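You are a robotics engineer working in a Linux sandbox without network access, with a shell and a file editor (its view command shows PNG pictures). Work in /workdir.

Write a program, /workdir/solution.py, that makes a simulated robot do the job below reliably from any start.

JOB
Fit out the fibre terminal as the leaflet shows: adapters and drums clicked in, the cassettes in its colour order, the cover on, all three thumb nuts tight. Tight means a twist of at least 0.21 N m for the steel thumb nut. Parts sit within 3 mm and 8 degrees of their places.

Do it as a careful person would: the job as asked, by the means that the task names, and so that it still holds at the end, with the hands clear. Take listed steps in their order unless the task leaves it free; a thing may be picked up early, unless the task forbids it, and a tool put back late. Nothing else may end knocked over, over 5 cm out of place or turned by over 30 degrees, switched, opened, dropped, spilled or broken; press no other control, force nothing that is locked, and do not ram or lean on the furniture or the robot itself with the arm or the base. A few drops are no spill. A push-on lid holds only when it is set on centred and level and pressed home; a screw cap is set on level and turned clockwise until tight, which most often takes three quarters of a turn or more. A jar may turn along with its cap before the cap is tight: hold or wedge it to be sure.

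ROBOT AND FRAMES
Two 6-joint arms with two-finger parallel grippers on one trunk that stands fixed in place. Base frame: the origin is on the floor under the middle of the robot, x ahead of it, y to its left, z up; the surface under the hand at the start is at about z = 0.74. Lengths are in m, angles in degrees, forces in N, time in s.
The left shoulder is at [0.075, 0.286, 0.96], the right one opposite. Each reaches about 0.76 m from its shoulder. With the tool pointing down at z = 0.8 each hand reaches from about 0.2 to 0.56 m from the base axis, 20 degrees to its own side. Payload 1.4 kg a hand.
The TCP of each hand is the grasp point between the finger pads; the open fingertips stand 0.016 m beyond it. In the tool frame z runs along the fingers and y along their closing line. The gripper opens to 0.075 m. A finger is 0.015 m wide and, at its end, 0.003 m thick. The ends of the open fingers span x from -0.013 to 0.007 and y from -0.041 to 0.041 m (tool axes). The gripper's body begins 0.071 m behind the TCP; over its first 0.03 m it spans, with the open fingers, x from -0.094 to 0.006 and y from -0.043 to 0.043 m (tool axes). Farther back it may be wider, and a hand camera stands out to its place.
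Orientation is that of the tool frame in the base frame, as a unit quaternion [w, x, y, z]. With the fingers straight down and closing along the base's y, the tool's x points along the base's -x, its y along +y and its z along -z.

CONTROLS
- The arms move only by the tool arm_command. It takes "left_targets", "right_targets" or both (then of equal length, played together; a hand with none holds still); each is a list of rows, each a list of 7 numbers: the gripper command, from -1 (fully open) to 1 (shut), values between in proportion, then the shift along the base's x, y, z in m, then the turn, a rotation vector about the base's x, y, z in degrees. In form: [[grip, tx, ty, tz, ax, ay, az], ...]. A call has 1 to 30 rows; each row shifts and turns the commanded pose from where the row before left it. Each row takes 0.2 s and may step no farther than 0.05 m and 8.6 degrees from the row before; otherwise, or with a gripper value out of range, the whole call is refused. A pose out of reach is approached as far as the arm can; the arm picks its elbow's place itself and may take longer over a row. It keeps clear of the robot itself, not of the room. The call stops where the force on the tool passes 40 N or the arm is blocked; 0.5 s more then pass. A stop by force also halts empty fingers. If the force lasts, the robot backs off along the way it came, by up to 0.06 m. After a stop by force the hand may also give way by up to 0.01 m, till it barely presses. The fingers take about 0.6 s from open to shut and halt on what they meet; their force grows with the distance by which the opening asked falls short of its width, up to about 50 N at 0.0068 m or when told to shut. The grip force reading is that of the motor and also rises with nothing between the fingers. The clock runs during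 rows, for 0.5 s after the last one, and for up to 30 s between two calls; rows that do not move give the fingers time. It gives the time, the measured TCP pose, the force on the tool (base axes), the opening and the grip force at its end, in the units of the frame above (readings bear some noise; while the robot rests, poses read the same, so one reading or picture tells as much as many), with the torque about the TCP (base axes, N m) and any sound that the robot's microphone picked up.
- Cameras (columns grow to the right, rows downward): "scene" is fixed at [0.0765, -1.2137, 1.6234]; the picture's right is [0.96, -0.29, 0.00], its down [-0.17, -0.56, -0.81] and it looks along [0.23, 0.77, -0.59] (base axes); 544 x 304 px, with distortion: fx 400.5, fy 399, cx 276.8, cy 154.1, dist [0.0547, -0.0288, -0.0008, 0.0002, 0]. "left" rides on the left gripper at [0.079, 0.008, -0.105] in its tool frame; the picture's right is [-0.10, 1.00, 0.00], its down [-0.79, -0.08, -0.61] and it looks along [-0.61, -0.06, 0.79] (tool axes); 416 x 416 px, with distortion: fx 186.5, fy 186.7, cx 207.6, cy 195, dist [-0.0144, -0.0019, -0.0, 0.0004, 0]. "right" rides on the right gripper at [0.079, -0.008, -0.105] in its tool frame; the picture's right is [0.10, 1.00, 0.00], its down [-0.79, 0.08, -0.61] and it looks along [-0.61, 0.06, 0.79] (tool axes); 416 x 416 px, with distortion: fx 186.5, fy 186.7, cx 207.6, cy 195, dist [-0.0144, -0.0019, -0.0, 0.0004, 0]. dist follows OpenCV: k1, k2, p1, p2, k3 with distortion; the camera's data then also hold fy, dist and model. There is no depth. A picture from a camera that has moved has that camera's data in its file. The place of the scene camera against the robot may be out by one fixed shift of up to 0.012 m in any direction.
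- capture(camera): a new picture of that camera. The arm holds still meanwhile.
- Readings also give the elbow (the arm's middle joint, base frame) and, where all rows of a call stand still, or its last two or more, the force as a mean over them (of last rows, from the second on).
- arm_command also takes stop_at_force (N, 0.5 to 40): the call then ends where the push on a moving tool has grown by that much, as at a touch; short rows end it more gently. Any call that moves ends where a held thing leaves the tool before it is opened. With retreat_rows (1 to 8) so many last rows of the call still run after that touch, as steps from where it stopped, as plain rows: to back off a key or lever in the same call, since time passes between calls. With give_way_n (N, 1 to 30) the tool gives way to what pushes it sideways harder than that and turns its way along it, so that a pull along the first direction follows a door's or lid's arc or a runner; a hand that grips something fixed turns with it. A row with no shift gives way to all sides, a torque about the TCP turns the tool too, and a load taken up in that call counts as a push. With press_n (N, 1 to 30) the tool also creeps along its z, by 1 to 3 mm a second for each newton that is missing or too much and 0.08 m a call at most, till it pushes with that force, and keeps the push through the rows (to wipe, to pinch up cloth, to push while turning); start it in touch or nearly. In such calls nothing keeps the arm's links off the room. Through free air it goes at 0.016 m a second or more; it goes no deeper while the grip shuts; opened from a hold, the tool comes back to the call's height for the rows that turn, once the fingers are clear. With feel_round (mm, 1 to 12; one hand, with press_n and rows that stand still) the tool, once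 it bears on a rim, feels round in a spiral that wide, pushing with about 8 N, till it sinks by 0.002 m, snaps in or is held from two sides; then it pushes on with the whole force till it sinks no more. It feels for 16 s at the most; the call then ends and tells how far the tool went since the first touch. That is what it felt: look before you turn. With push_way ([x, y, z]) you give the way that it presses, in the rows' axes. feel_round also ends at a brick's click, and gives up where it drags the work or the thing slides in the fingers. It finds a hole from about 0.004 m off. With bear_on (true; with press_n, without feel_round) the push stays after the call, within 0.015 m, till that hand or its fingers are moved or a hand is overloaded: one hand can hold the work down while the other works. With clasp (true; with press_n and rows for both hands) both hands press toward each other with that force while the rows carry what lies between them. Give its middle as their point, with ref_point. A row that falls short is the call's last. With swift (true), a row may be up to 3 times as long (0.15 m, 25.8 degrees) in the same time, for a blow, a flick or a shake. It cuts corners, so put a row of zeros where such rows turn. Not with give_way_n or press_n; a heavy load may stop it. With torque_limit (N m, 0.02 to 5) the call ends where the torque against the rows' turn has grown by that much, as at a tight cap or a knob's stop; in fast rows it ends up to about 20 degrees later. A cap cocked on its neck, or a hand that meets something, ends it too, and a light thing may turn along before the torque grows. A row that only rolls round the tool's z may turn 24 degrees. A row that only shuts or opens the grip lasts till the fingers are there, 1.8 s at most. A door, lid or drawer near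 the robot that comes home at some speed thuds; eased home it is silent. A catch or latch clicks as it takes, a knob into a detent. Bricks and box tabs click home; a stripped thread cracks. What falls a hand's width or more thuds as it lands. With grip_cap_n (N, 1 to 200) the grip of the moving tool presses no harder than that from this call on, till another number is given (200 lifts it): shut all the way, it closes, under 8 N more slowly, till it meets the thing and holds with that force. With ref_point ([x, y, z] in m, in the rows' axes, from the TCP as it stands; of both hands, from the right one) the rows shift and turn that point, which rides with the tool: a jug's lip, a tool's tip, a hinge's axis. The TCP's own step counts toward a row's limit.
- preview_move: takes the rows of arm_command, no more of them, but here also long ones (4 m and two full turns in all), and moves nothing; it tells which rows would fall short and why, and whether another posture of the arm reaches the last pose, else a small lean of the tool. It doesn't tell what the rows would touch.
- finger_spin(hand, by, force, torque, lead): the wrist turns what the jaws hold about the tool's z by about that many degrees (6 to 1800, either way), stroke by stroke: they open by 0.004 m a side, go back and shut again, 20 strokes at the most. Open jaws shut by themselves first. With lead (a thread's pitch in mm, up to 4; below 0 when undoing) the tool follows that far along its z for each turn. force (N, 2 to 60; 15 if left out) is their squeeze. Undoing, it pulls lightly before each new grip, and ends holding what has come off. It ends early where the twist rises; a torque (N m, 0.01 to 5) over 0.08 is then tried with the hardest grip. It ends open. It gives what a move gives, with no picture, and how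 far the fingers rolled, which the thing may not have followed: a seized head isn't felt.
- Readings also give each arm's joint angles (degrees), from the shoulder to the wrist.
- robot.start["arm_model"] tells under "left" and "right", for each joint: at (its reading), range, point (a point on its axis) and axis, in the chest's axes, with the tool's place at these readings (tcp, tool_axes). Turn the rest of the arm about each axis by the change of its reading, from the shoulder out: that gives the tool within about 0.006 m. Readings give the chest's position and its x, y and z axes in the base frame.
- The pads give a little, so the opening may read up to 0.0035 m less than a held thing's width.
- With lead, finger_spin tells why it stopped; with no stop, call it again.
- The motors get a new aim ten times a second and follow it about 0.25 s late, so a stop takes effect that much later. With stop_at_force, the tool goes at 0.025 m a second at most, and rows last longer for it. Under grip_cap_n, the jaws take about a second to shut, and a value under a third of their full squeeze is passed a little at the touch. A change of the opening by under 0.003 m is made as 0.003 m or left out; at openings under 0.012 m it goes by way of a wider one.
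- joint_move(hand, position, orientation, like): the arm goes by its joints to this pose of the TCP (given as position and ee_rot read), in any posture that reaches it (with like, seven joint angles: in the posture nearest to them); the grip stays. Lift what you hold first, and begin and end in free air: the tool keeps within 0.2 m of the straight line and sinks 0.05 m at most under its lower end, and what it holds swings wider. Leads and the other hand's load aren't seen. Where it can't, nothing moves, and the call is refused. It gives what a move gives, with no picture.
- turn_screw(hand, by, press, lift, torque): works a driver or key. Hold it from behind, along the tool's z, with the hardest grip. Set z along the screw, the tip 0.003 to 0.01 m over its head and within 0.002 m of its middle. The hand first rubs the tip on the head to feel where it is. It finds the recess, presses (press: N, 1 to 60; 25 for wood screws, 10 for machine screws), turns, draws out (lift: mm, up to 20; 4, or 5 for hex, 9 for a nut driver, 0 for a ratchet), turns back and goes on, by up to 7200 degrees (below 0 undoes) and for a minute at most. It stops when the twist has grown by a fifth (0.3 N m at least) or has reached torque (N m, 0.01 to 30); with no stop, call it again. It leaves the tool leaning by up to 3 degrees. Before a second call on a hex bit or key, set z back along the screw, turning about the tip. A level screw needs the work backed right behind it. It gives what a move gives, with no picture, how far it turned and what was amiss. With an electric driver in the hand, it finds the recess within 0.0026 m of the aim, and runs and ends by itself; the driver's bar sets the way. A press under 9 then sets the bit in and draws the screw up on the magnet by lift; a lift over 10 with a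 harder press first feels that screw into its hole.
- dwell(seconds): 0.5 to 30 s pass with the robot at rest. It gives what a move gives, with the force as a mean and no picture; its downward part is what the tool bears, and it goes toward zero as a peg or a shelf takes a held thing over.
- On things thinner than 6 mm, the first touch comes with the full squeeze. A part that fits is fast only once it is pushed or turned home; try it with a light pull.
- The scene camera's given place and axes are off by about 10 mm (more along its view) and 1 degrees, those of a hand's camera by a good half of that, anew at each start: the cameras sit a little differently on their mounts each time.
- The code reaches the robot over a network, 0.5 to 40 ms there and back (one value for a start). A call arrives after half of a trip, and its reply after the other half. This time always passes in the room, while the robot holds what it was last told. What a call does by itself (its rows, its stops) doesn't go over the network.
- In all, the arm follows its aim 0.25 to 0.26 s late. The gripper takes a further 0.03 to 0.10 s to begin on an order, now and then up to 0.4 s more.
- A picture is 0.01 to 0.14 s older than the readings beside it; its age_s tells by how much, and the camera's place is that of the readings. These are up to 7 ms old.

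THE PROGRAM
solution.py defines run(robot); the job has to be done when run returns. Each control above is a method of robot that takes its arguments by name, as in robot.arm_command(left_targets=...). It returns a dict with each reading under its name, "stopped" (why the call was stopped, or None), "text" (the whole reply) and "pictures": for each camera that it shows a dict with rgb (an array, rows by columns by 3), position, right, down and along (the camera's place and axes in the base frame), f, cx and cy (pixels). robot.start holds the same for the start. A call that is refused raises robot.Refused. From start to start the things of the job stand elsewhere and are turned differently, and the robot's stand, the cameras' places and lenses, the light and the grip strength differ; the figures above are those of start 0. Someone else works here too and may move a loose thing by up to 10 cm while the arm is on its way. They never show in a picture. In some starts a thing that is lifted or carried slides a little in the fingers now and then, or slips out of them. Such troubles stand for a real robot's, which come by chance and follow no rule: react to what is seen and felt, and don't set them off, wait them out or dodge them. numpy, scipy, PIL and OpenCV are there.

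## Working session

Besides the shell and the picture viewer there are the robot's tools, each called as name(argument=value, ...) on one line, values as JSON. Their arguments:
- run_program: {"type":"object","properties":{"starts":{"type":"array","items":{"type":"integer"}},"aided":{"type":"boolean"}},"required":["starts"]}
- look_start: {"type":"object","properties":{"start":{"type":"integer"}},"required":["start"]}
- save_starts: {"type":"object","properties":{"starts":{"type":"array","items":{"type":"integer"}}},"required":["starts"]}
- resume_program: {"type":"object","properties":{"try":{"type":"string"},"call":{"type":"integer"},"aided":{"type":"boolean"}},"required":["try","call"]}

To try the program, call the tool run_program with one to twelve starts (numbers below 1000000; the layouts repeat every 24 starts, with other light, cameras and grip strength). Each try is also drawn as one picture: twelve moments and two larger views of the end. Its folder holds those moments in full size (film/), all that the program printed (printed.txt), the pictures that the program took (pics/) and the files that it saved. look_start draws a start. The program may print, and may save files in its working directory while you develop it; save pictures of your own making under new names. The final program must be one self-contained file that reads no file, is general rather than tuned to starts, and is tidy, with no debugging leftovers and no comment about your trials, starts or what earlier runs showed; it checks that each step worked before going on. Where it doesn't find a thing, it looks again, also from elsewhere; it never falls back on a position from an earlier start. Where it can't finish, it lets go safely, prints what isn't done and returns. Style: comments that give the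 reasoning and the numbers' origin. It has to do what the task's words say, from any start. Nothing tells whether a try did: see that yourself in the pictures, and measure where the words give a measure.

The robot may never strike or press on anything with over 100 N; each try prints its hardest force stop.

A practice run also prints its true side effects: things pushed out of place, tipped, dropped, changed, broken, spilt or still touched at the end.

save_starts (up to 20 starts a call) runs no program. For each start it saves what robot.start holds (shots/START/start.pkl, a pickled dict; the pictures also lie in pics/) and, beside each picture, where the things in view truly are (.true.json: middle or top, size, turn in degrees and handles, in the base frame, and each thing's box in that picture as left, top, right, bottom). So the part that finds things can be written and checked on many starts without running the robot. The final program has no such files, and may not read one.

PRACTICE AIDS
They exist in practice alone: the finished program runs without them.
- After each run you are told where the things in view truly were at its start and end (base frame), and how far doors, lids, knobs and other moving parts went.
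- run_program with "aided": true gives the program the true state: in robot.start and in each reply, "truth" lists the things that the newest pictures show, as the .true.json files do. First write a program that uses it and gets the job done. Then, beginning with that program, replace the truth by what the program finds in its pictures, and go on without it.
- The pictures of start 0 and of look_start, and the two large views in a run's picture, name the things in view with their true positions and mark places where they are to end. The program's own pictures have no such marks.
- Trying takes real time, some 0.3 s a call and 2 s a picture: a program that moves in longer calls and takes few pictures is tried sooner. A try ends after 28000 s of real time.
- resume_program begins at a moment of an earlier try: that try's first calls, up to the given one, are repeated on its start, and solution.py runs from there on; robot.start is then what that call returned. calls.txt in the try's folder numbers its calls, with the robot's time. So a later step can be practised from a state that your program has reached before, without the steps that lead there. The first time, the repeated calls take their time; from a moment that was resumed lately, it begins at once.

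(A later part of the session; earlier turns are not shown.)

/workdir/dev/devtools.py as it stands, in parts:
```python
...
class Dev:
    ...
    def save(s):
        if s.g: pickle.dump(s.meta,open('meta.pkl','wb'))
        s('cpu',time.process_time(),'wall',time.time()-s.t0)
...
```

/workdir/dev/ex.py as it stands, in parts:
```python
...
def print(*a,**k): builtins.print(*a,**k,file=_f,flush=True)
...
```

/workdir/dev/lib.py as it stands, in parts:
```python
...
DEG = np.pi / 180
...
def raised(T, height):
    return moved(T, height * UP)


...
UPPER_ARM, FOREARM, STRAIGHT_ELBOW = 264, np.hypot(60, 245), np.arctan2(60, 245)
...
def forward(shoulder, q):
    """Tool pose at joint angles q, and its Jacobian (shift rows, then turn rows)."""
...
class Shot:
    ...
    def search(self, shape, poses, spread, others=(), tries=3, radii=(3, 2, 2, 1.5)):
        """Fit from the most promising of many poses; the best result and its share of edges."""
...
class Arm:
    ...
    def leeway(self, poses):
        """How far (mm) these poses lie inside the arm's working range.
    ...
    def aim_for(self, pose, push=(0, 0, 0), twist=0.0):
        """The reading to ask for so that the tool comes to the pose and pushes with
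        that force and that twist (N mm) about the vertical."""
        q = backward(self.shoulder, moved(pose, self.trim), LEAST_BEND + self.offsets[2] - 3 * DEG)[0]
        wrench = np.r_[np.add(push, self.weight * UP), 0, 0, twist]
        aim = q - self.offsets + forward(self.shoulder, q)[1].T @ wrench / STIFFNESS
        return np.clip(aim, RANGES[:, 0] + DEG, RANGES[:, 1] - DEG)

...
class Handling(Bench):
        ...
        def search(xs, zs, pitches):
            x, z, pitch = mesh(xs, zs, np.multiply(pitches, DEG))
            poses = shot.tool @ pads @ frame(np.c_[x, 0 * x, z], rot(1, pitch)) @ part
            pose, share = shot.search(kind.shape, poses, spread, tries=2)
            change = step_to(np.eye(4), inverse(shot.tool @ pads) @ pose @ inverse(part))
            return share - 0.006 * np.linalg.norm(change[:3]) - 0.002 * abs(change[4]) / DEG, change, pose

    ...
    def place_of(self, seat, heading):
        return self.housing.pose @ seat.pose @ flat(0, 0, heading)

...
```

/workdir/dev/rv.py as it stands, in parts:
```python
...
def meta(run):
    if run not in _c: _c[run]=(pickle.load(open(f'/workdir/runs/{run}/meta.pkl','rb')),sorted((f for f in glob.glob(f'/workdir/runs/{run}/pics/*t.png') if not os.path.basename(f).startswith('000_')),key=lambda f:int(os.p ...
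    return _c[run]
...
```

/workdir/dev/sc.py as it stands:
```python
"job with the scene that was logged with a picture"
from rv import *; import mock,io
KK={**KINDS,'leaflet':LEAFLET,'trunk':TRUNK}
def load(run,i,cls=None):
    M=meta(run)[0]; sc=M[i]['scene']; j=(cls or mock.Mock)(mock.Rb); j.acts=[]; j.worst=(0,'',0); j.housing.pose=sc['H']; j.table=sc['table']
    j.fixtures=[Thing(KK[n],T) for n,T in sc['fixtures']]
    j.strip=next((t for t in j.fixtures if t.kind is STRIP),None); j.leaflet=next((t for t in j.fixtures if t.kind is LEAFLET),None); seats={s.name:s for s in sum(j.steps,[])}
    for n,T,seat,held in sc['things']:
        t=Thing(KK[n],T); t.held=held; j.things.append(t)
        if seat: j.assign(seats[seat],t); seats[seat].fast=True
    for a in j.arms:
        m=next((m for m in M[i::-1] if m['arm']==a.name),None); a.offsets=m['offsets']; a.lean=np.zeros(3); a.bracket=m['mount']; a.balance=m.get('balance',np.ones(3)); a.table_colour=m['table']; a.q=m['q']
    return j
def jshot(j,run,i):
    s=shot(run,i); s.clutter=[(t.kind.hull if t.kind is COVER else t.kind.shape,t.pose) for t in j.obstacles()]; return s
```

```bash
cd /workdir/dev; W=200 ./cl 026_start348 1446 1477;  ./lg 026_start348 1985 2040 "housing"; python rv.py 026_start348 267 268 269 270 271 272 k=1 n=3 raw=1
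```

```text
1446 1990.5 arm r 1 g1.00 [-1.3 0.2 -3.5] [0 0 0] > [530.7 -70.6 105.9] [7.5 2.5 -0.4] [0.02 0.07 0.03] 26.9 53.6 
1450 1995.5 arm r 1 g1.00 [0.1 -0.1 -0.1] [-0.4 0.4 -0.1] > [530.7 -70.6 107.7] [-3.6 -1.3 -0.3] [0.01 -0.06 0.03] 26.9 53.3 
1451 1996.5 arm r 2 g1.00 [0.1 0 -8] [0 0 0] > [531.2 -70.1 101.8] [-1.0 -0.9 0.6] [0.0 0.04 0.01] 26.9 53.4 
1452 1997.4 arm r 2 g1.00 [-3.9 -2 -8.2] [-0.6 1.2 0] > [530.7 -70.7 98.1] [-0.3 -0.3 1.8] [-0.07 0.1 0.03] 26.5 52.9 
1453 2000.5 arm r 13 g1.00 [-2 -1 -4] [-0.4 0.6 0.2] > [530.9 -70.8 98] [-0.4 -1.2 2.2] [0.12 0.1 -0.04] 26.5 53.0 
1454 2004.3 arm r 16 g1.00 [-1.9 10.5 -1.9] [8.5 2.8 -112] > [527.4 -61.1 95.4] [-5.0 -3.0 1.5] [0.0 0.06 0.03] 26.5 53.3 
1455 2005.0 arm r 1 g1.00 [4.2 2 28.7] [0.7 -1.4 0] > [524.7 -61.4 100.2] [-6.2 -4.9 -5.5] [0.08 -0.1 0.02] 26.5 53.4 
1459 2012.4 arm r 3 g1.00 [-1.9 -0.5 -14.7] [0.2 -0.4 -0.7] > [525 -61.6 97.5] [8.7 5.3 0.0] [-0.23 0.38 0.02] 26.2 52.8 
1460 2013.3 arm r 1 g0.01 [0 0 0] [0 0 0] > [524.7 -62.1 96.1] [2.8 0.4 0.1] [-0.02 0.05 0.01] 37.4 0.1 
1461 2014.3 arm r 2 g0.01 [-0.3 -0.2 47] [0 0 0] > [524.7 -62.1 148.4] [-1.1 -0.2 -0.8] [0.01 -0.02 0.0] 37.4 0.0 
1462 2019.9 arm r 25 g-0.07 [8.2 -6.6 -9.2] [8.5 13.1 187.5] > [556.9 -53.9 142.5] [1.6 1.1 0.0] [0.14 -0.44 -0.02] 40.5 0.2 
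1465 2023.9 arm r 2 g-0.07 [4.7 0.6 -40.9] [0.3 1.3 -0.4] > [550.7 -58 113.8] [-0.9 -0.8 5.4] [-0.08 0.06 0.02] 40.1 0.0 
1466 2024.6 arm r 1 g-0.07 [-5.4 -5.5 -5.7] [0 0 0] > [543.2 -63.3 106.1] [7.3 5.1 4.2] [-0.03 0.08 -0.08] 40.1 0.1 
1467 2025.3 arm r 1 g-0.07 [-3.7 -1.8 -5.5] [0 0 0] > [546.4 -61.5 113.7] [4.9 3.7 7.4] [-0.18 0.17 -0.04] 40.1 0.0 
1468 2026.3 arm r 2 g-0.07 [-0.2 -0.1 28.6] [0 0 0] > [530.7 -69.3 123.9] [-7.7 -2.8 0.5] [0.02 -0.05 -0.05] 40.5 0.1 
1469 2027.1 joi r 1 g0.00 [0 0 0] [0 0 0] > [547.8 -62.1 144.9] [6.4 3.2 1.3] [-0.03 0.01 -0.07] 40.5 0.0 
1470 2028.4 arm r 4 g-0.07 [-9.1 -5.5 -5.2] [-0.3 6.6 -15.4] > [560.4 -56.4 139.5] [-8.8 -2.6 -3.4] [0.22 -0.5 0.04] 40.5 0.1 
1474 2033.5 arm r 2 g-0.07 [3.6 0.4 -39.9] [0.4 0.1 0.3] > [539.8 -67.1 98.4] [5.4 2.3 2.7] [-0.07 0.07 0.02] 40.5 0.0 
1475 2036.4 arm r 1 g1.00 [0 0 0] [0 0 0] {'grip_cap_n': 8} > [542.2 -65.3 111.4] [0.8 1.1 5.0] [-0.03 0.06 0.0] 0.0 41.0 
1476 2037.5 arm r 1 g-0.07 [0 0 0] [0 0 0] > [552.2 -60.7 113.7] [-2.2 -0.7 2.9] [-0.02 0.0 -0.04] 39.8 0.1 
1477 2039.4 arm r 6 g-1.00 [-20.7 9.1 52.3] [-14.6 -7.8 1.6] > [519.9 -57.4 147.8] [5.1 3.3 1.4] [0.01 0.03 0.06] 74.8 0.1 
[1985s c1442 p266] housing [2.8 -5.3 0.3 0.1 0.2 0.1] 0.72
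[1993s c1449 p267] housing [0.8 -0.2 0.3 -0.4 -0.4 -0.1] 0.71
[2007s c1458 p268] housing [0.8 0.1 0.9 0.5 0 -0.7] 0.49
[2007s c1458 p268] housing [0.8 0.1 0.9 0.5 0 -0.7] 0.49
[2021s c1464 p269] housing [-1.4 3 0 -1.4 0.2 -0.5] 0.68
[2030s c1473 p270] housing [-1.2 1.8 0.9 -0.2 0.5 0.3] 0.66
```

View /workdir/v/a.png

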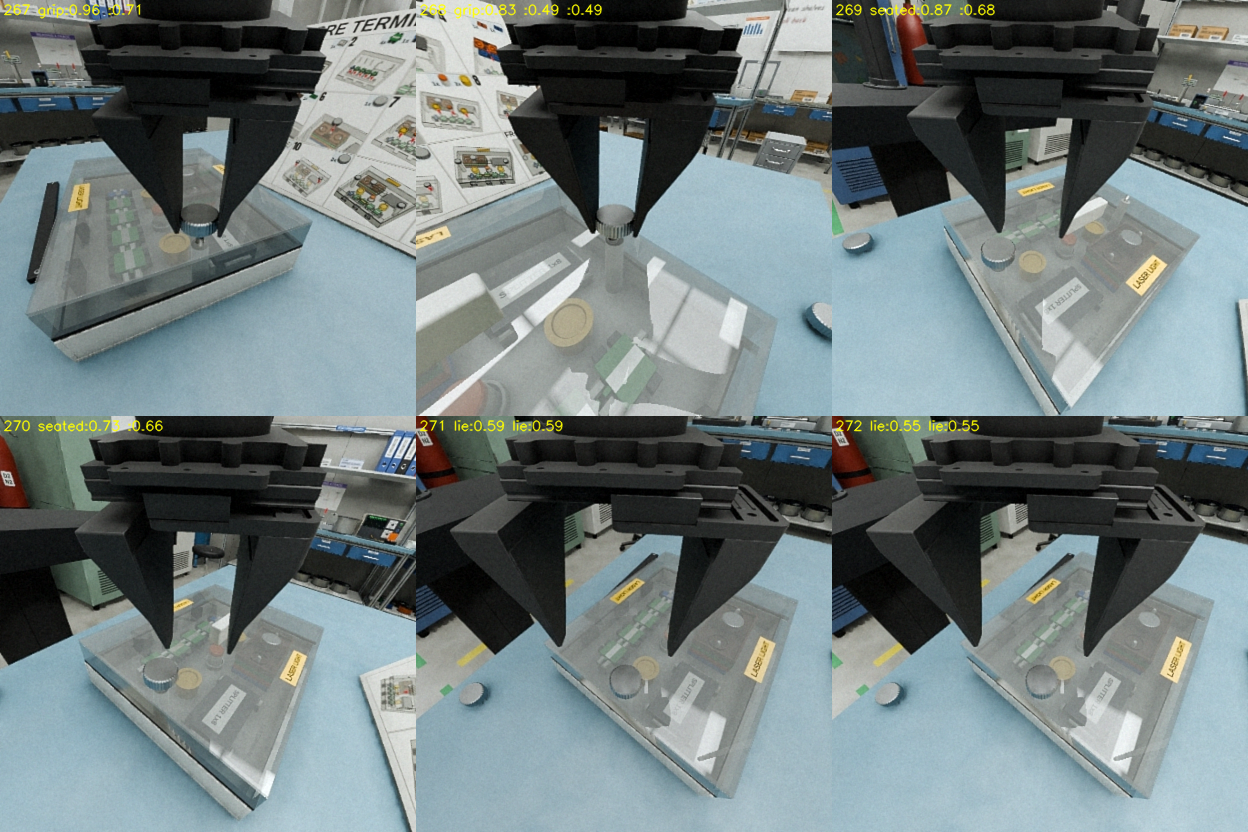

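```bash
cd /workdir/dev; export OMP_NUM_THREADS=1; grep -n "def watch" -A42 devtools.py | cut -c1-220; grep -n "RANGES\|UPPER_ARM\|FOREARM" ../src/a_base.py | head; sed -n '/^def forward/,/^def [a-z_]*(.*XXX/p' ../src/a_base.py | head -75
```

```text
38:    def watch(s,robot):
39-        class W:
40-            start=robot.start; Refused=robot.Refused
41-            def __getattr__(w,k):
42-                def f(**kw):
43-                    r=getattr(robot,k)(**kw); s.clock=r.get('time',s.clock); s.truth=r.get('truth',s.truth); s.last=r; s.n+=1
44-                    h=next((n for n in('left','right') if n+'_targets' in kw or n in(kw.get('hand'),kw.get('camera'))),'left'); rows=np.array(kw.get(h+'_targets',[[0]*7]))
45-                    extra=[l[:200] for l in r['text'].splitlines() if not l.startswith(('left','right','chest','time','stops so','truth'))] if k!='capture' else ''
46-                    if s.g and k!='capture': builtins.print(s.n,f'{s.clock:.1f}',k[:3],h[0],len(rows),f'g{rows[-1,0]:.2f}',rows[:,1:4].sum(0)*1e3,rows[:,4:].sum(0),{a:b for a,b in kw.items() if np.isscalar(b) and a no
47-                    for l in extra:
48-                        if l.startswith('heard') and 'snap' not in l: s('HEARD',l)
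49-                    return r
50-                return f
51-        s.truth=robot.start.get('truth'); return W()
52-    def save(s):
53-        if s.g: pickle.dump(s.meta,open('meta.pkl','wb'))
54-        s('cpu',time.process_time(),'wall',time.time()-s.t0)
55-DEV=Dev()
150:UPPER_ARM, FOREARM, STRAIGHT_ELBOW = 264, np.hypot(60, 245), np.arctan2(60, 245)
151:RANGES = np.array([[-148, 148], [-88, 118], [2, 175], [-88, 88], [-88, 88], [-118, 118]]) * DEG
178:    cosine = (out ** 2 + up ** 2 - UPPER_ARM ** 2 - FOREARM ** 2) / (2 * UPPER_ARM * FOREARM)
180:    lift = np.arctan2(out, up) - np.arctan2(FOREARM * np.sin(bend), UPPER_ARM + FOREARM * np.cos(bend))
184:    return q, np.hypot(out, up) - UPPER_ARM - FOREARM
def forward(shoulder, q):
    """Tool pose at joint angles q, and its Jacobian (shift rows, then turn rows)."""
    R, p, axes, pivots = np.eye(3), shoulder, [], []
    for angle, axis, link in zip(q, AXES, LINKS):
        p = p + R @ link
        axes.append(R[:, axis])
        pivots.append(p)
        R = R @ rot(axis, angle)
    p = p + R @ WRIST_TO_TCP
    return frame(p, R), np.vstack([np.cross(axes, p - np.array(pivots)).T, np.transpose(axes)])


def backward(shoulder, T, least_bend=0.0):
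    """Joint angles (elbow up) for tool poses, and by how much the arm is too short.

    Out of reach, the wrist stays on the line from the shoulder to its place.
    """
    R = T[..., :3, :3]
    wrist = T[..., :3, 3] - R @ WRIST_TO_TCP - shoulder
    swing = np.arctan2(wrist[..., 1], wrist[..., 0])
    M = rot(2, -swing) @ R
    pitch = np.arctan2(M[..., 0, 2], M[..., 2, 2]) % (2 * np.pi)
    out = np.hypot(wrist[..., 0], wrist[..., 1]) - LINKS[1, 0] - LINKS[4, 2] * np.sin(pitch)
    up = wrist[..., 2] - LINKS[4, 2] * np.cos(pitch)
    cosine = (out ** 2 + up ** 2 - UPPER_ARM ** 2 - FOREARM ** 2) / (2 * UPPER_ARM * FOREARM)
    bend = np.maximum(np.arccos(np.clip(cosine, -1, 1)), least_bend)
    lift = np.arctan2(out, up) - np.arctan2(FOREARM * np.sin(bend), UPPER_ARM + FOREARM * np.cos(bend))
    elbow = bend + STRAIGHT_ELBOW
    q = np.stack([swing, lift, elbow, pitch - lift - elbow, -np.arcsin(np.clip(M[..., 1, 2], -1, 1)),
                  np.arctan2(M[..., 1, 0], M[..., 1, 1])], -1)
    return q, np.hypot(out, up) - UPPER_ARM - FOREARM


def pointing(yaw, tilt, roll=0.0):
    """Tool axes with the fingers down, then tipped by tilt towards the heading yaw.

    Without roll the jaws close level and across that heading, and the camera is
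    on the side that the fingers point away from.
    """
    return rot(2, yaw) @ rot(1, -np.asarray(tilt)) @ rot(2, roll) @ np.diag([-1.0, 1, -1])
```

```bash
cd /workdir/dev; export OMP_NUM_THREADS=1; cat > /tmp/t.py <<'E'
from sc import *
np.set_printoptions(precision=1,suppress=True,linewidth=200)
for run,ii in (('026_start348',range(266,273)),('026_start342',range(281,299))):
    M=meta(run)[0]
    for i in ii:
        m=M[i]; print(run[-3:],i,m['arm'][0],m['q']/DEG,'bend',round((m['q'][2]-STRAIGHT_ELBOW)/DEG,1),'off',m['offsets']/DEG if i==ii[0] else '')
E
PYTHONPATH=.:$PYTHONPATH python /tmp/t.py; grep -E "^(1462|1470) " ../runs/026_start348/calls.txt | cut -c1-600
```

```text
348 266 r [ 26.   51.8  56.5  51.   -6.6 -29.7] bend 42.7 off [-2.2  0.9 -0.4  6.1 -0.6  3.1]
348 267 r [ 26.1  50.8  62.8  45.7  -7.1 -30. ] bend 49.0 off 
348 268 r [27.8 60.8 44.  69.1 16.7 83.1] bend 30.2 off 
348 269 r [  26.3   61.    34.9   74.2  -14.4 -105.5] bend 21.2 off 
348 270 r [ 25.6  62.1  32.6  72.  -15.8 -90.6] bend 18.8 off 
348 271 r [ 32.7  57.   41.9  74.8   0.2 -87.1] bend 28.2 off 
348 272 r [ 32.7  57.   42.   74.8   0.2 -87.1] bend 28.2 off 
342 281 l [-22.2  55.4  50.4  66.8  -9.7 -33.8] bend 36.6 off [-3.1  0.2 -0.8 -5.1  0.4 -0.9]
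342 282 l [-22.   55.8  53.8  62.5  -9.8 -33.8] bend 40.1 off 
342 283 l [-20.7  64.7  35.3  82.4  15.1  78.2] bend 21.5 off 
342 284 l [-21.3  58.4  48.7  65.3  -7.8 -33.3] bend 34.9 off 
342 285 l [-21.1  64.3  36.6  82.1  14.9  77.8] bend 22.8 off 
342 286 l [-21.7  57.4  51.2  64.3  -8.2 -33.9] bend 37.4 off 
342 287 l [-20.7  63.6  37.3  81.1  14.6  78.2] bend 23.6 off 
342 288 l [-21.3  60.   45.6  67.9  -7.6 -33.2] bend 31.8 off 
342 289 l [-21.2  64.2  35.6  82.4  13.5  78.1] bend 21.9 off 
342 290 l [-21.1  61.3  43.2  70.   -7.1 -33.1] bend 29.4 off 
342 291 l [-21.7  68.4  30.1  84.1  12.1  77.4] bend 16.3 off 
342 292 l [-21.4  64.2  30.8  80.7 -11.1 -48.4] bend 17.0 off 
342 293 l [-21.9  55.8  57.6  62.8 -11.9 -48.8] bend 43.8 off 
342 294 l [-22.2  54.6  59.9  61.5 -12.5 -49.4] bend 46.1 off 
342 295 l [-22.1  54.6  59.8  61.9 -12.  -49. ] bend 46.0 off 
342 296 l [-22.1  54.   61.   61.3 -11.9 -49.1] bend 47.2 off 
342 297 l [-21.9  54.4  60.2  62.5 -11.2 -48.7] bend 46.4 off 
342 298 l [-21.9  54.   60.9  63.  -10.7 -48.4] bend 47.2 off 
1462 2019.9 s arm_command
1470 2028.4 s arm_command
```

```bash
cd /workdir/dev; for r in ../runs/02[456]_*; do grep -H "did not get" $r/log.txt | sed -E 's/ +/ /g; s/.*start([0-9]+).*\[ ?([0-9]+)s c([0-9]+) p([0-9]+).*the (left|right).*/\1 \2 \3 \4 \5/' | while read s t c p a; do echo -n "$s p$p: "; W=150 ./cl $(basename $r) $c $c; done; done; grep -c "still moving" ../runs/026_*/log.txt | sed 's/.*start//' | tr '\n' ' '
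```

```text
324 p130: 678 1013.8 arm l 1 g1.00 [-5.6 0.1 -5.7] [0 0 0] > [487.9 305.5 19.3] [0.3 -0.6 6.5] [0.03 0.41 0.03] 55.0 52.6 
324 p236: 1312 1904.2 arm r 17 g0.25 [202.6 212.7 56.6] [-20.3 -21.8 -87.2] > [637.3 -314.5 143.9] [-5.1 -1.4 -2.9] [0.13 -0.76 0.02] 28.4 0.0 
325 p163: 902 1232.8 arm l 1 g1.00 [-0.7 -3 -1.2] [0 0 0] > [532.5 134.5 75.4] [4.7 -2.9 -0.7] [0.03 0.0 -0.03] 26.3 49.7 
338 p79: 388 614.5 arm r 1 g1.00 [-1 0.8 -5.6] [0 0 0] > [509.1 -389.1 51.8] [0.2 0.9 9.4] [0.02 0.21 -0.03] 26.3 54.3 
338 p291: 1493 2315.8 arm r 1 g-0.12 [-5.6 0.8 -5.7] [0 0 0] > [537.3 -428.1 55.9] [1.9 -0.4 3.7] [0.16 0.06 -0.01] 41.7 0.0 
338 p293: 1509 2333.2 arm r 1 g-0.12 [-3.6 1 -5.6] [0 0 0] > [533.1 -448.6 54.1] [0.8 -1.3 11.1] [0.23 0.22 0.09] 41.7 0.1 
338 p300: 1540 2393.9 arm r 1 g-0.13 [-5.6 1.4 -5.7] [0 0 0] > [528.3 -394.7 54] [2.3 -0.8 2.6] [-0.09 -0.05 0.02] 42.6 0.1 
338 p317: 1608 2557.4 arm r 1 g-0.13 [-5.5 0.1 -5.7] [0 0 0] > [674.1 -321.1 56.4] [0.0 -0.5 3.1] [-0.06 0.0 0.0] 42.6 0.0 
338 p344: 1703 2677.9 arm r 1 g-0.13 [-5.5 0.7 -5.7] [0 0 0] > [668.8 -339.1 56.3] [2.1 0.5 3.1] [0.0 0.06 -0.01] 42.6 0.1 
338 p346: 1718 2693.8 arm r 1 g-0.13 [-5.5 0 -5.7] [0 0 0] > [683.4 -319.6 56.3] [1.2 0.6 3.3] [-0.08 0.0 0.01] 42.6 0.2 
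348 p253: 1368 1891.9 arm r 1 g1.00 [-3.9 -4.5 -6] [0 0 0] > [542.1 39.6 132.2] [7.2 5.3 -2.0] [-0.06 0.0 -0.01] 13.6 52.9 
348 p269: 1467 2025.3 arm r 1 g-0.07 [-3.7 -1.8 -5.5] [0 0 0] > [546.4 -61.5 113.7] [4.9 3.7 7.4] [-0.18 0.17 -0.04] 40.1 0.0 
325/log.txt:56 329/log.txt:36 333/log.txt:46 334/log.txt:29 335/log.txt:26 336/log.txt:25 337/log.txt:35 338/log.txt:30 341/log.txt:26 342/log.txt:68 343/log.txt:56 348/log.txt:52 
```

```bash
cd /workdir/dev; export OMP_NUM_THREADS=1; cat > /tmp/t.py <<'E'
from sc import *
np.set_printoptions(precision=1,suppress=True,linewidth=200)
j=load('026_start348',269,Job); arm=j.arms[1]; seat=j.steps[-1][1]; hold=NUT.holds[3]
for h in (225,210,195,180,150,120,90,60,37.5,15):
    T=j.place_of(seat,h*DEG)@raised(hold.pose,2)
    o=[]
    for z in (40,0):
        q=arm.aim_for(raised(T,z)); o+=[forward(arm.shoulder,q)[0][:3,3]+TABLE*0, q/DEG, round((q[2]-STRAIGHT_ELBOW)/DEG), round(arm.leeway(raised(T,z)))]
    print(h,*o)
j=load('026_start342',283,Job); arm=j.arms[0]; seat=j.steps[-1][0]
for h in (142.5,120,105,75,45,15,-7.5):
    T=j.place_of(seat,h*DEG)@raised(hold.pose,2)
    o=[]
    for z in (20,6):
        q=arm.aim_for(raised(T,z)); o+=[forward(arm.shoulder,q)[0][:3,3]+TABLE*0, q/DEG, round((q[2]-STRAIGHT_ELBOW)/DEG), round(arm.leeway(raised(T,z)))]
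    print(h,*o)
E
PYTHONPATH=.:$PYTHONPATH python /tmp/t.py;  W=200 ./cl 026_start342 1568 1576;  W=200 ./cl 026_start342 1626 1680
```

```text
225 [533.6 -66.4 137.5] [  26.1   61.8   33.5   81.4  -14.8 -105.9] 20 -2 [533.9 -66.3  97.5] [  26.1   60.7   44.7   71.4  -14.8 -105.9] 31 9
210 [533.2 -67.4 138.1] [ 26.1  57.8  41.1  73.6 -15.2 -90.3] 27 5 [533.5 -67.3  98.1] [ 26.1  57.9  50.1  64.5 -15.2 -90.3] 36 16
195 [532.5 -68.3 138.7] [ 26.1  54.7  47.   66.6 -14.4 -74.7] 33 12 [532.8 -68.1  98.7] [ 26.1  55.4  54.8  58.1 -14.4 -74.7] 41 23
180 [531.5 -68.9 139.3] [ 26.2  52.3  51.6  60.5 -12.6 -59.3] 38 18 [531.9 -68.8  99.3] [ 26.2  53.4  58.7  52.3 -12.6 -59.3] 45 29
150 [529.3 -69.5 140. ] [ 26.5  49.2  57.6  52.1  -6.3 -29.2] 44 27 [529.7 -69.3 100. ] [ 26.5  50.8  63.9  44.2  -6.3 -29.2] 50 39
120 [527.2 -68.9 140.1] [26.9 48.4 59.2 49.7  1.8  0.2] 45 30 [527.6 -68.8 100.1] [26.9 50.  65.4 41.9  1.8  0.2] 52 42
90 [525.9 -67.4 139.6] [27.2 49.7 56.6 53.5  9.7 29.7] 43 26 [526.2 -67.2  99.6] [27.2 51.2 63.1 45.6  9.7 29.7] 49 37
60 [525.5 -65.3 138.6] [27.5 53.3 49.7 63.1 15.2 60.1] 36 15 [525.9 -65.1  98.6] [27.5 54.2 57.1 54.8 15.2 60.1] 43 27
37.5 [526.  -63.7 137.6] [27.6 57.7 41.4 73.3 16.8 83.4] 28 5 [526.3 -63.5  97.6] [27.6 57.8 50.3 64.2 16.8 83.4] 37 16
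15 [524.9 -63.4 135.9] [ 27.5  62.3  32.8  83.6  15.9 106.8] 19 -5 [527.2 -62.2  96.7] [ 27.5  62.1  42.   74.5  15.9 106.8] 28 6
142.5 [514.4 120.4 106.8] [-22.2  62.8  38.3  80.  -16.  -72.4] 25 2 [514.2 120.5  92.8] [-22.2  62.7  41.9  76.6 -16.  -72.4] 28 6
120 [513.6 121.5 105.9] [-22.1  58.5  46.9  70.1 -13.1 -49.3] 33 12 [513.5 121.6  91.9] [-22.1  58.7  49.7  67.2 -13.1 -49.3] 36 15
105 [513.4 122.3 105.4] [-21.9  56.6  50.6  65.5 -10.  -34.2] 37 16 [513.3 122.3  91.4] [-21.9  57.   53.1  62.6 -10.  -34.2] 39 20
75 [513.7 123.7 104.9] [-21.6  54.9  54.   60.9  -2.3  -4.6] 40 21 [513.6 123.7  91. ] [-21.6  55.4  56.3  58.1  -2.3  -4.6] 43 25
45 [514.7 124.7 105.1] [-21.2  55.7  52.5  63.    5.9  24.7] 39 19 [514.6 124.7  91.1] [-21.2  56.1  54.8  60.1   5.9  24.7] 41 23
15 [516.3 125.  105.9] [-20.9  59.   45.9  71.5  12.4  54.7] 32 10 [516.2 125.1  91.9] [-20.9  59.2  48.7  68.5  12.4  54.7] 35 14
-7.5 [517.7 124.7 106.8] [-20.8  63.7  36.5  81.8  14.9  77.9] 23 1 [517.6 124.7  92.8] [-20.8  63.4  40.3  78.4  14.9  77.9] 27 4
1568 2557.4 arm l 2 g1.00 [-4.2 1.6 -7.3] [0.5 1.2 0] > [510.6 121.8 92] [1.7 -0.5 3.8] [-0.05 0.01 -0.01] 26.7 58.2 
1569 2560.6 arm l 13 g1.00 [-2.1 0.8 -3.6] [0.2 0.7 0.2] > [510.5 121.6 91.7] [-2.9 1.0 3.8] [-0.03 -0.02 -0.02] 26.7 58.4 
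1570 2564.3 arm l 16 g1.00 [8.1 4.8 1.4] [-13.7 6.5 -111.5] > [516 125.2 90.9] [-3.6 0.1 3.1] [0.0 -0.04 0.02] 26.7 58.2 
1571 2565.2 arm l 1 g1.00 [5.1 -2.1 27.8] [-0.6 -1.6 0] > [520 124.1 104.7] [7.8 -3.3 -0.7] [0.01 0.07 0.02] 26.7 58.2 
1575 2573.0 arm l 16 g1.00 [0.5 -6.4 -0.6] [10 -1.2 111.9] > [518.8 120.8 106] [-7.6 1.7 -1.5] [-0.01 0.01 -0.03] 26.7 58.2 
1576 2573.7 arm l 1 g1.00 [-0.3 -0.5 -8] [0 0 0] > [520 119.9 103] [0.1 0.3 0.3] [0.04 0.06 -0.05] 26.7 58.0 
1626 2655.9 arm l 2 g1.00 [-3.6 1.5 -7.2] [0.5 1.1 0] > [511 118.8 93.2] [-1.1 1.0 0.7] [-0.01 -0.02 0.0] 26.1 57.7 
1627 2659.1 arm l 13 g1.00 [-1.9 0.8 -3.6] [0.2 0.6 0.2] > [510.3 118.8 93.2] [2.3 -1.3 2.4] [-0.04 -0.05 0.04] 26.1 57.9 
1628 2662.8 arm l 16 g1.00 [10.3 7.7 0.8] [-13.3 6.5 -111.6] > [514.5 128.2 85.7] [-4.6 1.7 -1.6] [0.0 -0.15 0.07] 26.1 57.6 
1629 2663.5 arm l 1 g1.00 [1.9 -3.4 27.8] [-0.5 -1.6 0] > [517 125.7 88.4] [6.3 -1.7 -7.6] [0.14 -0.08 0.04] 26.1 57.7 
1633 2669.1 arm l 4 g1.00 [1.8 -1.6 -16] [-1.5 1.1 0.4] > [524.1 124.2 95.7] [2.0 -0.2 -0.3] [0.14 -0.08 0.04] 26.1 58.0 
1634 2670.0 arm l 1 g0.01 [0 0 0] [0 0 0] > [519.2 122.4 96.4] [-6.1 1.9 -1.1] [0.04 -0.04 0.01] 37.0 0.1 
1635 2671.1 arm l 2 g0.01 [-6.1 2.4 41.7] [-0.5 -1.3 0] > [513.3 124 137.5] [-7.6 3.1 -1.9] [0.04 -0.05 -0.02] 37.0 0.0 
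1636 2675.7 arm l 20 g-0.07 [7.6 -6.1 -12.5] [21.7 -10.5 125.4] > [521.8 118.4 128.5] [3.2 -2.0 0.5] [0.01 0.0 0.0] 39.9 0.0 
1639 2680.8 arm l 2 g-0.07 [-3.1 1.5 -39] [1.4 -1.3 0.5] > [529.5 112.9 100.2] [0.6 0.8 4.6] [-0.08 -0.02 -0.06] 40.3 0.7 
1640 2681.6 arm l 1 g-0.07 [-6 4 -5.6] [0 0 0] > [528.8 113.7 105.8] [2.3 -1.4 6.9] [-0.14 -0.02 -0.04] 40.3 0.8 
1641 2682.3 arm l 1 g-0.07 [-6 3.4 -5.6] [0 0 0] > [514.9 120.4 92.4] [3.3 -1.0 5.9] [-0.09 -0.03 -0.02] 40.3 0.9 
1642 2684.1 arm l 1 g1.00 [0 0 0] [0 0 0] {'grip_cap_n': 8} > [510.7 123.4 80.9] [-0.9 0.3 0.5] [0.02 -0.04 0.0] 27.4 9.2 
1643 2689.6 arm l 15 g1.00 [3.8 2.2 -3.8] [-9 4.3 -104.5] {'torque_limit': 0.15} > [513 124.1 80.5] [-3.1 0.0 3.8] [-0.01 -0.06 0.1] 27.4 9.7 
1644 2690.5 arm l 1 g-0.07 [0 0 0] [0 0 0] > [516.7 124.9 81.1] [0.2 0.6 1.9] [0.01 -0.03 0.06] 40.3 0.1 
1645 2694.1 arm l 15 g-0.07 [-2.7 -3.5 0.1] [9 -4.3 104.5] > [500.8 124 81.8] [-0.2 -0.4 2.7] [-0.13 -0.06 -0.08] 40.3 0.2 
1648 2700.9 arm l 1 g1.00 [0 0 0] [0 0 0] {'grip_cap_n': 8} > [508.5 122.9 81.2] [-5.0 1.5 3.0] [0.04 -0.07 -0.01] 27.1 6.4 
1649 2704.5 arm l 15 g1.00 [-4.8 7.1 -1.2] [-9.9 6 -103.7] {'torque_limit': 0.15} > [511.6 128.4 80.4] [-4.9 1.9 1.9] [-0.03 -0.05 0.05] 27.1 6.8 
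1650 2705.4 arm l 1 g-0.07 [0 0 0] [0 0 0] > [514.3 128.2 81.1] [-0.3 -0.1 1.8] [0.01 0.0 0.04] 39.9 0.1 
1651 2709.0 arm l 15 g-0.07 [-2.6 -3.5 0.1] [10.5 -5.2 104.4] > [497.7 124.7 81.3] [-3.4 0.5 2.9] [0.03 0.0 -0.13] 40.3 2.5 
1654 2713.9 arm l 1 g1.00 [0 0 0] [0 0 0] {'grip_cap_n': 8} > [501.4 121.1 81.2] [-1.3 -0.2 2.9] [0.02 -0.01 0.01] 26.7 10.3 
1655 2719.0 arm l 15 g1.00 [3.3 5.6 -0.5] [-10.6 5.1 -104.5] {'torque_limit': 0.15} > [508.1 134.8 80.9] [-7.3 3.3 2.0] [-0.05 -0.09 0.04] 26.7 10.2 
1656 2720.0 arm l 1 g-0.07 [0 0 0] [0 0 0] > [510.7 134.7 81.1] [0.9 0.1 2.8] [-0.01 0.02 0.02] 39.6 0.0 
1657 2723.5 arm l 15 g-0.07 [-2.6 -3.5 0.1] [10.5 -5.1 104.4] > [496.1 125 81.4] [-7.8 2.1 2.8] [0.01 0.03 -0.11] 39.9 1.9 
1660 2730.3 arm l 1 g1.00 [0 0 0] [0 0 0] {'grip_cap_n': 8} > [500.9 121.9 81.4] [-3.0 0.2 2.3] [0.0 -0.08 -0.07] 27.1 7.1 
1661 2733.9 arm l 15 g1.00 [2.4 4.2 -0.4] [-9.5 4.7 -104.3] {'torque_limit': 0.15} > [507.8 137.1 80.8] [-3.8 2.1 2.1] [-0.04 0.07 0.1] 27.1 6.6 
1662 2734.8 arm l 1 g-0.07 [0 0 0] [0 0 0] > [511.8 137.4 81.2] [-1.8 1.3 1.9] [0.0 0.0 0.01] 39.9 0.1 
1663 2738.6 arm l 15 g-0.07 [-2.6 -3.5 0.1] [9.6 -5.2 104.4] > [494.6 126 81.6] [2.4 -2.5 2.7] [0.05 0.09 -0.07] 40.3 1.4 
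1666 2743.1 arm l 1 g1.00 [0 0 0] [0 0 0] {'grip_cap_n': 8} > [498.1 121.7 81.1] [-1.3 0.7 2.4] [-0.03 0.0 -0.03] 26.7 8.3 
1667 2747.4 arm l 15 g1.00 [2.9 5 0.2] [-10.4 5.6 -104.4] {'torque_limit': 0.15} > [507.2 140.1 81] [-7.0 2.7 1.9] [-0.04 -0.09 0.07] 26.7 8.4 
1668 2748.4 arm l 1 g-0.07 [0 0 0] [0 0 0] > [508.2 137.6 81.3] [-2.5 0.0 1.8] [0.05 0.01 0.01] 39.6 0.0 
1669 2752.0 arm l 15 g-0.07 [-2.6 -3.5 0.1] [10.3 -5.2 104.4] > [492.1 125.6 82] [2.2 -2.3 2.8] [-0.1 0.05 -0.06] 39.6 0.1 
1672 2756.9 arm l 1 g1.00 [0 0 0] [0 0 0] {'grip_cap_n': 8} > [495.1 122.7 81.1] [-1.9 -2.1 3.9] [0.06 0.01 -0.04] 25.4 8.8 
1673 2760.5 arm l 15 g1.00 [2.7 4.7 -0.2] [-10.2 5 -104.3] {'torque_limit': 0.15} > [505.7 148.1 81.1] [-7.7 3.8 2.2] [-0.07 -0.12 0.03] 23.4 3.9 
1674 2761.4 arm l 1 g-0.07 [0 0 0] [0 0 0] > [510 147.7 81.6] [0.5 2.5 2.4] [0.07 0.06 -0.01] 40.3 0.0 
1675 2764.9 arm l 15 g-0.07 [-2.6 -3.5 0.1] [10.1 -5.1 104.4] > [486.7 127.1 81.9] [-7.6 1.1 1.9] [-0.12 -0.06 -0.07] 40.3 0.2 
1678 2772.9 arm l 1 g1.00 [0 0 0] [0 0 0] {'grip_cap_n': 8} > [492.8 122.7 81.4] [-1.4 -1.9 4.4] [0.06 -0.02 -0.06] 20.1 6.0 
1679 2773.8 arm l 1 g-0.07 [0 0 0] [0 0 0] > [498.4 119.5 81.4] [-2.0 -1.9 2.6] [-0.05 0.06 -0.01] 40.3 0.1 
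1680 2778.3 arm l 19 g-1.00 [-2.5 -5 59.6] [-5.9 15.3 -109.9] > [498.6 130.6 128.3] [-0.1 0.4 -0.6] [-0.02 -0.01 0.0] 74.9 0.1 
```

```bash
cd /workdir/dev; export OMP_NUM_THREADS=1; cat > /tmp/t.py <<'E'
from sc import *
import glob,os,re,collections
np.set_printoptions(precision=1,suppress=True,linewidth=200)
rows=[]
for r in sorted(glob.glob('../runs/02[456]_*')):
    run=os.path.basename(r); M=pickle.load(open(r+'/meta.pkl','rb'))
    mv=collections.defaultdict(list)
    for l in open(r+'/log.txt'):
        if 'still moving' in l:
            p=int(re.search(r' p(-?\d+)',l).group(1)); v=np.array(l.split('moving')[1].strip(' []\n').split(),float); mv[p+1].append(np.linalg.norm(v))
    for i,m in enumerate(M):
        q=m['q']/DEG; rows.append((int(run[-3:]),i,q[2]-STRAIGHT_ELBOW/DEG,q[3],q[1],len(mv[i]),max(mv[i],default=0)))
R=np.array(rows); np.save('/tmp/R.npy',R)
for a,b in ((0,17),(17,20),(20,23),(23,26),(26,29),(29,32),(32,36),(36,45),(45,70),(70,170)):
    o=[]
    for lo,hi in ((-90,20),(20,50),(50,65),(65,90)):
        s=R[(R[:,2]>=a)&(R[:,2]<b)&(R[:,3]>=lo)&(R[:,3]<hi)]
        o.append(f'{len(s):5d} >3mm {np.sum(s[:,6]>3):3d} >6mm {np.sum(s[:,6]>6):3d} |')
    print(f'{a:3d}-{b:3d}',*o)
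print(R[R[:,6]>5])
E
PYTHONPATH=.:$PYTHONPATH python /tmp/t.py; python rv.py 026_start342 290 291 292 293 297 299 k=1 n=3 raw=1
```

```text
  0- 17     0 >3mm   0 >6mm   0 |     3 >3mm   1 >6mm   0 |     3 >3mm   1 >6mm   0 |    23 >3mm   4 >6mm   2 |
 17- 20     0 >3mm   0 >6mm   0 |    21 >3mm   1 >6mm   0 |    30 >3mm   1 >6mm   0 |    77 >3mm  10 >6mm   2 |
 20- 23     4 >3mm   0 >6mm   0 |    27 >3mm   2 >6mm   0 |    36 >3mm   2 >6mm   0 |    89 >3mm   6 >6mm   1 |
 23- 26     4 >3mm   0 >6mm   0 |    45 >3mm   2 >6mm   0 |    45 >3mm   2 >6mm   1 |    89 >3mm   2 >6mm   0 |
 26- 29     7 >3mm   0 >6mm   0 |    49 >3mm   3 >6mm   0 |   141 >3mm   1 >6mm   0 |   211 >3mm   6 >6mm   0 |
 29- 32    11 >3mm   0 >6mm   0 |    85 >3mm   0 >6mm   0 |   283 >3mm   6 >6mm   0 |   384 >3mm   7 >6mm   0 |
 32- 36    13 >3mm   0 >6mm   0 |   217 >3mm   3 >6mm   1 |   442 >3mm   4 >6mm   4 |   396 >3mm   3 >6mm   1 |
 36- 45    39 >3mm   0 >6mm   0 |   635 >3mm   7 >6mm   1 |   764 >3mm   3 >6mm   0 |   437 >3mm   2 >6mm   0 |
 45- 70    33 >3mm   0 >6mm   0 |   971 >3mm   6 >6mm   1 |  1058 >3mm   3 >6mm   0 |   403 >3mm   0 >6mm   0 |
 70-170   446 >3mm   0 >6mm   0 |  2120 >3mm   6 >6mm   3 |   260 >3mm   0 >6mm   0 |   254 >3mm   1 >6mm   0 |
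[[301.  285.   19.7  79.5  66.    1.    5.7]
 [303.   79.   19.1  67.5  65.7   2.    7.3]
 [303.   83.   93.4  33.7  25.6   1.    6.5]
 [305.   72.   19.8  41.5  71.1   1.    5.6]
 [306.  154.   16.   39.9  71.7   2.    5.1]
 [310.  108.   23.6  61.2  65.4   1.    7.8]
 [310.  180.   42.8  31.3  56.5   2.   14.8]
 [316.   69.   56.3  62.   46.9   1.    5.9]
 [317.   81.   34.6  54.2  64.7   1.    6.9]
 [318.   39.   33.9  65.5  65.1   1.    7.8]
 [318.   99.   34.1  62.4  62.    2.   18. ]
 [318.  108.   32.8  27.2  71.5   1.    9.9]
 [319.  170.   41.4  53.   58.9   1.    5.8]
 [324.   53.   35.1  69.2  64.5   1.    5.3]
 [324.  230.   18.5  69.6  65.    3.    7.1]
 [333.  118.   24.6  47.4  70.8   1.    5.8]
 [334.  112.   35.6  62.1  63.3   1.    6.3]
 [341.   67.   22.9  43.4  72.6   1.    5.2]
 [342.   39.   35.7  64.3  64.3   1.   14.1]
 [342.   52.   17.   79.   69.1   2.    5.4]
 [342.   53.   82.2  32.1  38.4   1.    6.9]
 [342.   83.   16.2  76.9  67.9   2.    7.3]
 [342.   87.   31.8  66.2  63.6   1.    5.9]
 [342.  108.   74.4  29.8  38.8   2.   13.2]
 [342.  171.   57.4  36.5  50.7   2.    8.7]
 [342.  196.   28.5  28.9  69.    1.    5.2]
 [342.  291.   16.3  84.1  68.4   1.   10.8]
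 [348.  247.   20.5  72.   63.4   2.    7.2]]
```

View /workdir/v/a.png

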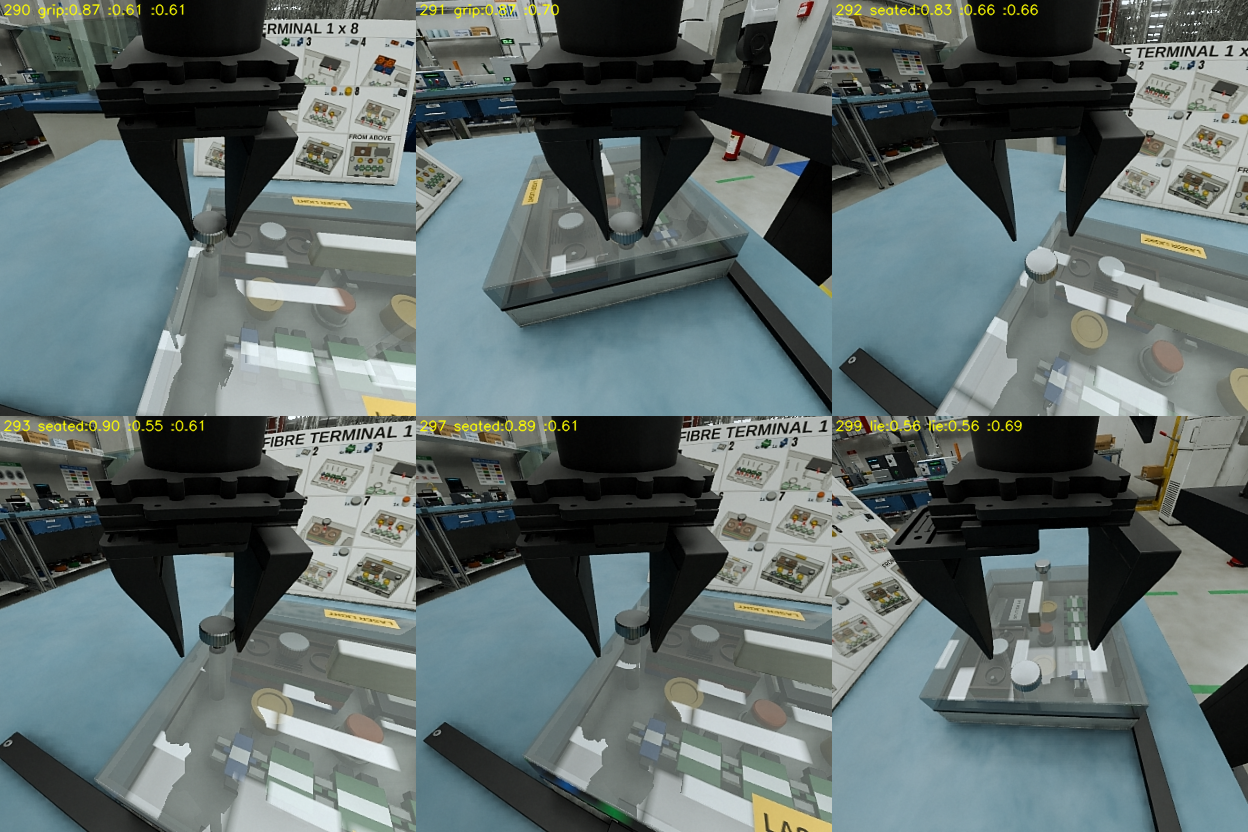

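```bash
cd /workdir/dev; export OMP_NUM_THREADS=1; cat > /tmp/t.py <<'E'
from sc import *
import glob,os,re,collections
np.set_printoptions(precision=1,suppress=True,linewidth=200)
M=meta('026_start348')[0]; print(M[269].keys())
for r in sorted(glob.glob('../runs/026_*')):
    M=pickle.load(open(r+'/meta.pkl','rb')); o=[]
    for a in ('left','right'):
        Q=np.array([m['q'] for m in M if m['arm']==a])/DEG; off=[m['offsets'] for m in M if m['arm']==a][-1]/DEG
        i=Q[:,3].argmax(); o+=[a[0],off[1:4],'max j4 %.1f true %.1f j6 %.0f'%(Q[i,3],Q[i,3]+off[3],Q[i,5])]
    print(r[-3:],*o)
print(mock.Rb.start['arm_model']['right'])
E
PYTHONPATH=.:$PYTHONPATH python /tmp/t.py | cut -c1-900
```

```text
dict_keys(['balance', 'truth', 'scene', 'arm', 'q', 'opening', 'focal', 'centre', 'lens', 'mount', 'offsets', 'fits', 'time', 'clutter', 'table'])
325 l [-0.1 -0.  -1.4] max j4 85.5 true 84.1 j6 -96 r [-0.3  0.6 -1.4] max j4 80.6 true 79.2 j6 32
329 l [ 0.1  0.2 -1.2] max j4 79.6 true 78.4 j6 -35 r [0.5 0.  3.2] max j4 80.0 true 83.3 j6 -109
333 l [-0.3  1.   0.2] max j4 84.3 true 84.5 j6 -105 r [0.3 0.3 2.1] max j4 76.7 true 78.8 j6 29
334 l [ 0.2 -0.3 -4.1] max j4 80.5 true 76.4 j6 32 r [-0.2 -0.  -2.1] max j4 81.9 true 79.9 j6 5
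335 l [ 0.6 -0.1  2.9] max j4 83.9 true 86.8 j6 -54 r [-0.1  0.6 -0.7] max j4 82.8 true 82.1 j6 -85
336 l [0.5 0.4 2.3] max j4 75.2 true 77.5 j6 -1 r [-0.2  0.5 -0.2] max j4 83.2 true 82.9 j6 33
337 l [ 0.1  0.1 -0.1] max j4 82.3 true 82.2 j6 -81 r [0.5 0.1 3.1] max j4 77.4 true 80.5 j6 -98
338 l [-0.   0.2 -0.5] max j4 82.3 true 81.8 j6 -54 r [0.  0.6 2.1] max j4 82.5 true 84.6 j6 88
341 l [0.2 0.4 1.5] max j4 74.8 true 76.3 j6 -1 r [0.2 0.3 0.8] max j4 79.4 true 80.2 j6 30
342 l [ 0.2 -0.8 -5.1] max j4 86.0 true 80.9 j6 -86 r [0.1 0.5 1.7] max j4 80.1 true 81.8 j6 -52
343 l [0.2 0.2 0.6] max j4 79.2 true 79.7 j6 -75 r [-0.1  0.5 -0.3] max j4 80.7 true 80.4 j6 -83
348 l [ 0.   0.3 -0.1] max j4 82.3 true 82.2 j6 85 r [ 0.9 -0.4  6.1] max j4 78.7 true 84.9 j6 -29
{'at': [14.23, 10.57, 0.0, 95.43, 73.9, 89.74, 14.2], 'range': [[-148.0, 173.0], [-88.0, 118.0], [0.0, 0.0], [2.0, 175.0], [-88.0, 88.0], [2.0, 178.0], [-118.0, 118.0]], 'point': [[0.06, -0.3, -0.0409], [0.0794, -0.2951, 0.0], [0.0794, -0.2951, 0.0], [0.1263, -0.2832, 0.2595], [0.3706, -0.2212, 0.2497], [0.4091, -0.2115, 0.1758], [0.3708, -0.221, 0.1404]], 'axis': [[0.0, 0.0, 1.0], [-0.2458, 0.9693, 0.0], [0.0, 0.0, 0.0], [-0.2458, 0.9693, 0.0], [-0.2458, 0.9693, 0.0], [-0.9693, -0.2458, -0.0019], [0.0007, 0.0048, -1.0]], 'slides': [False, False, False, False, False, False, False], 'tcp': [0.3269, -0.2204, 0.0094], 'tool_axes': [[-1.0, -0.0005, -0.0007], [-0.0005, 1.0, 0.0048], [0.0007, 0.0048, -1.0]]}
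```

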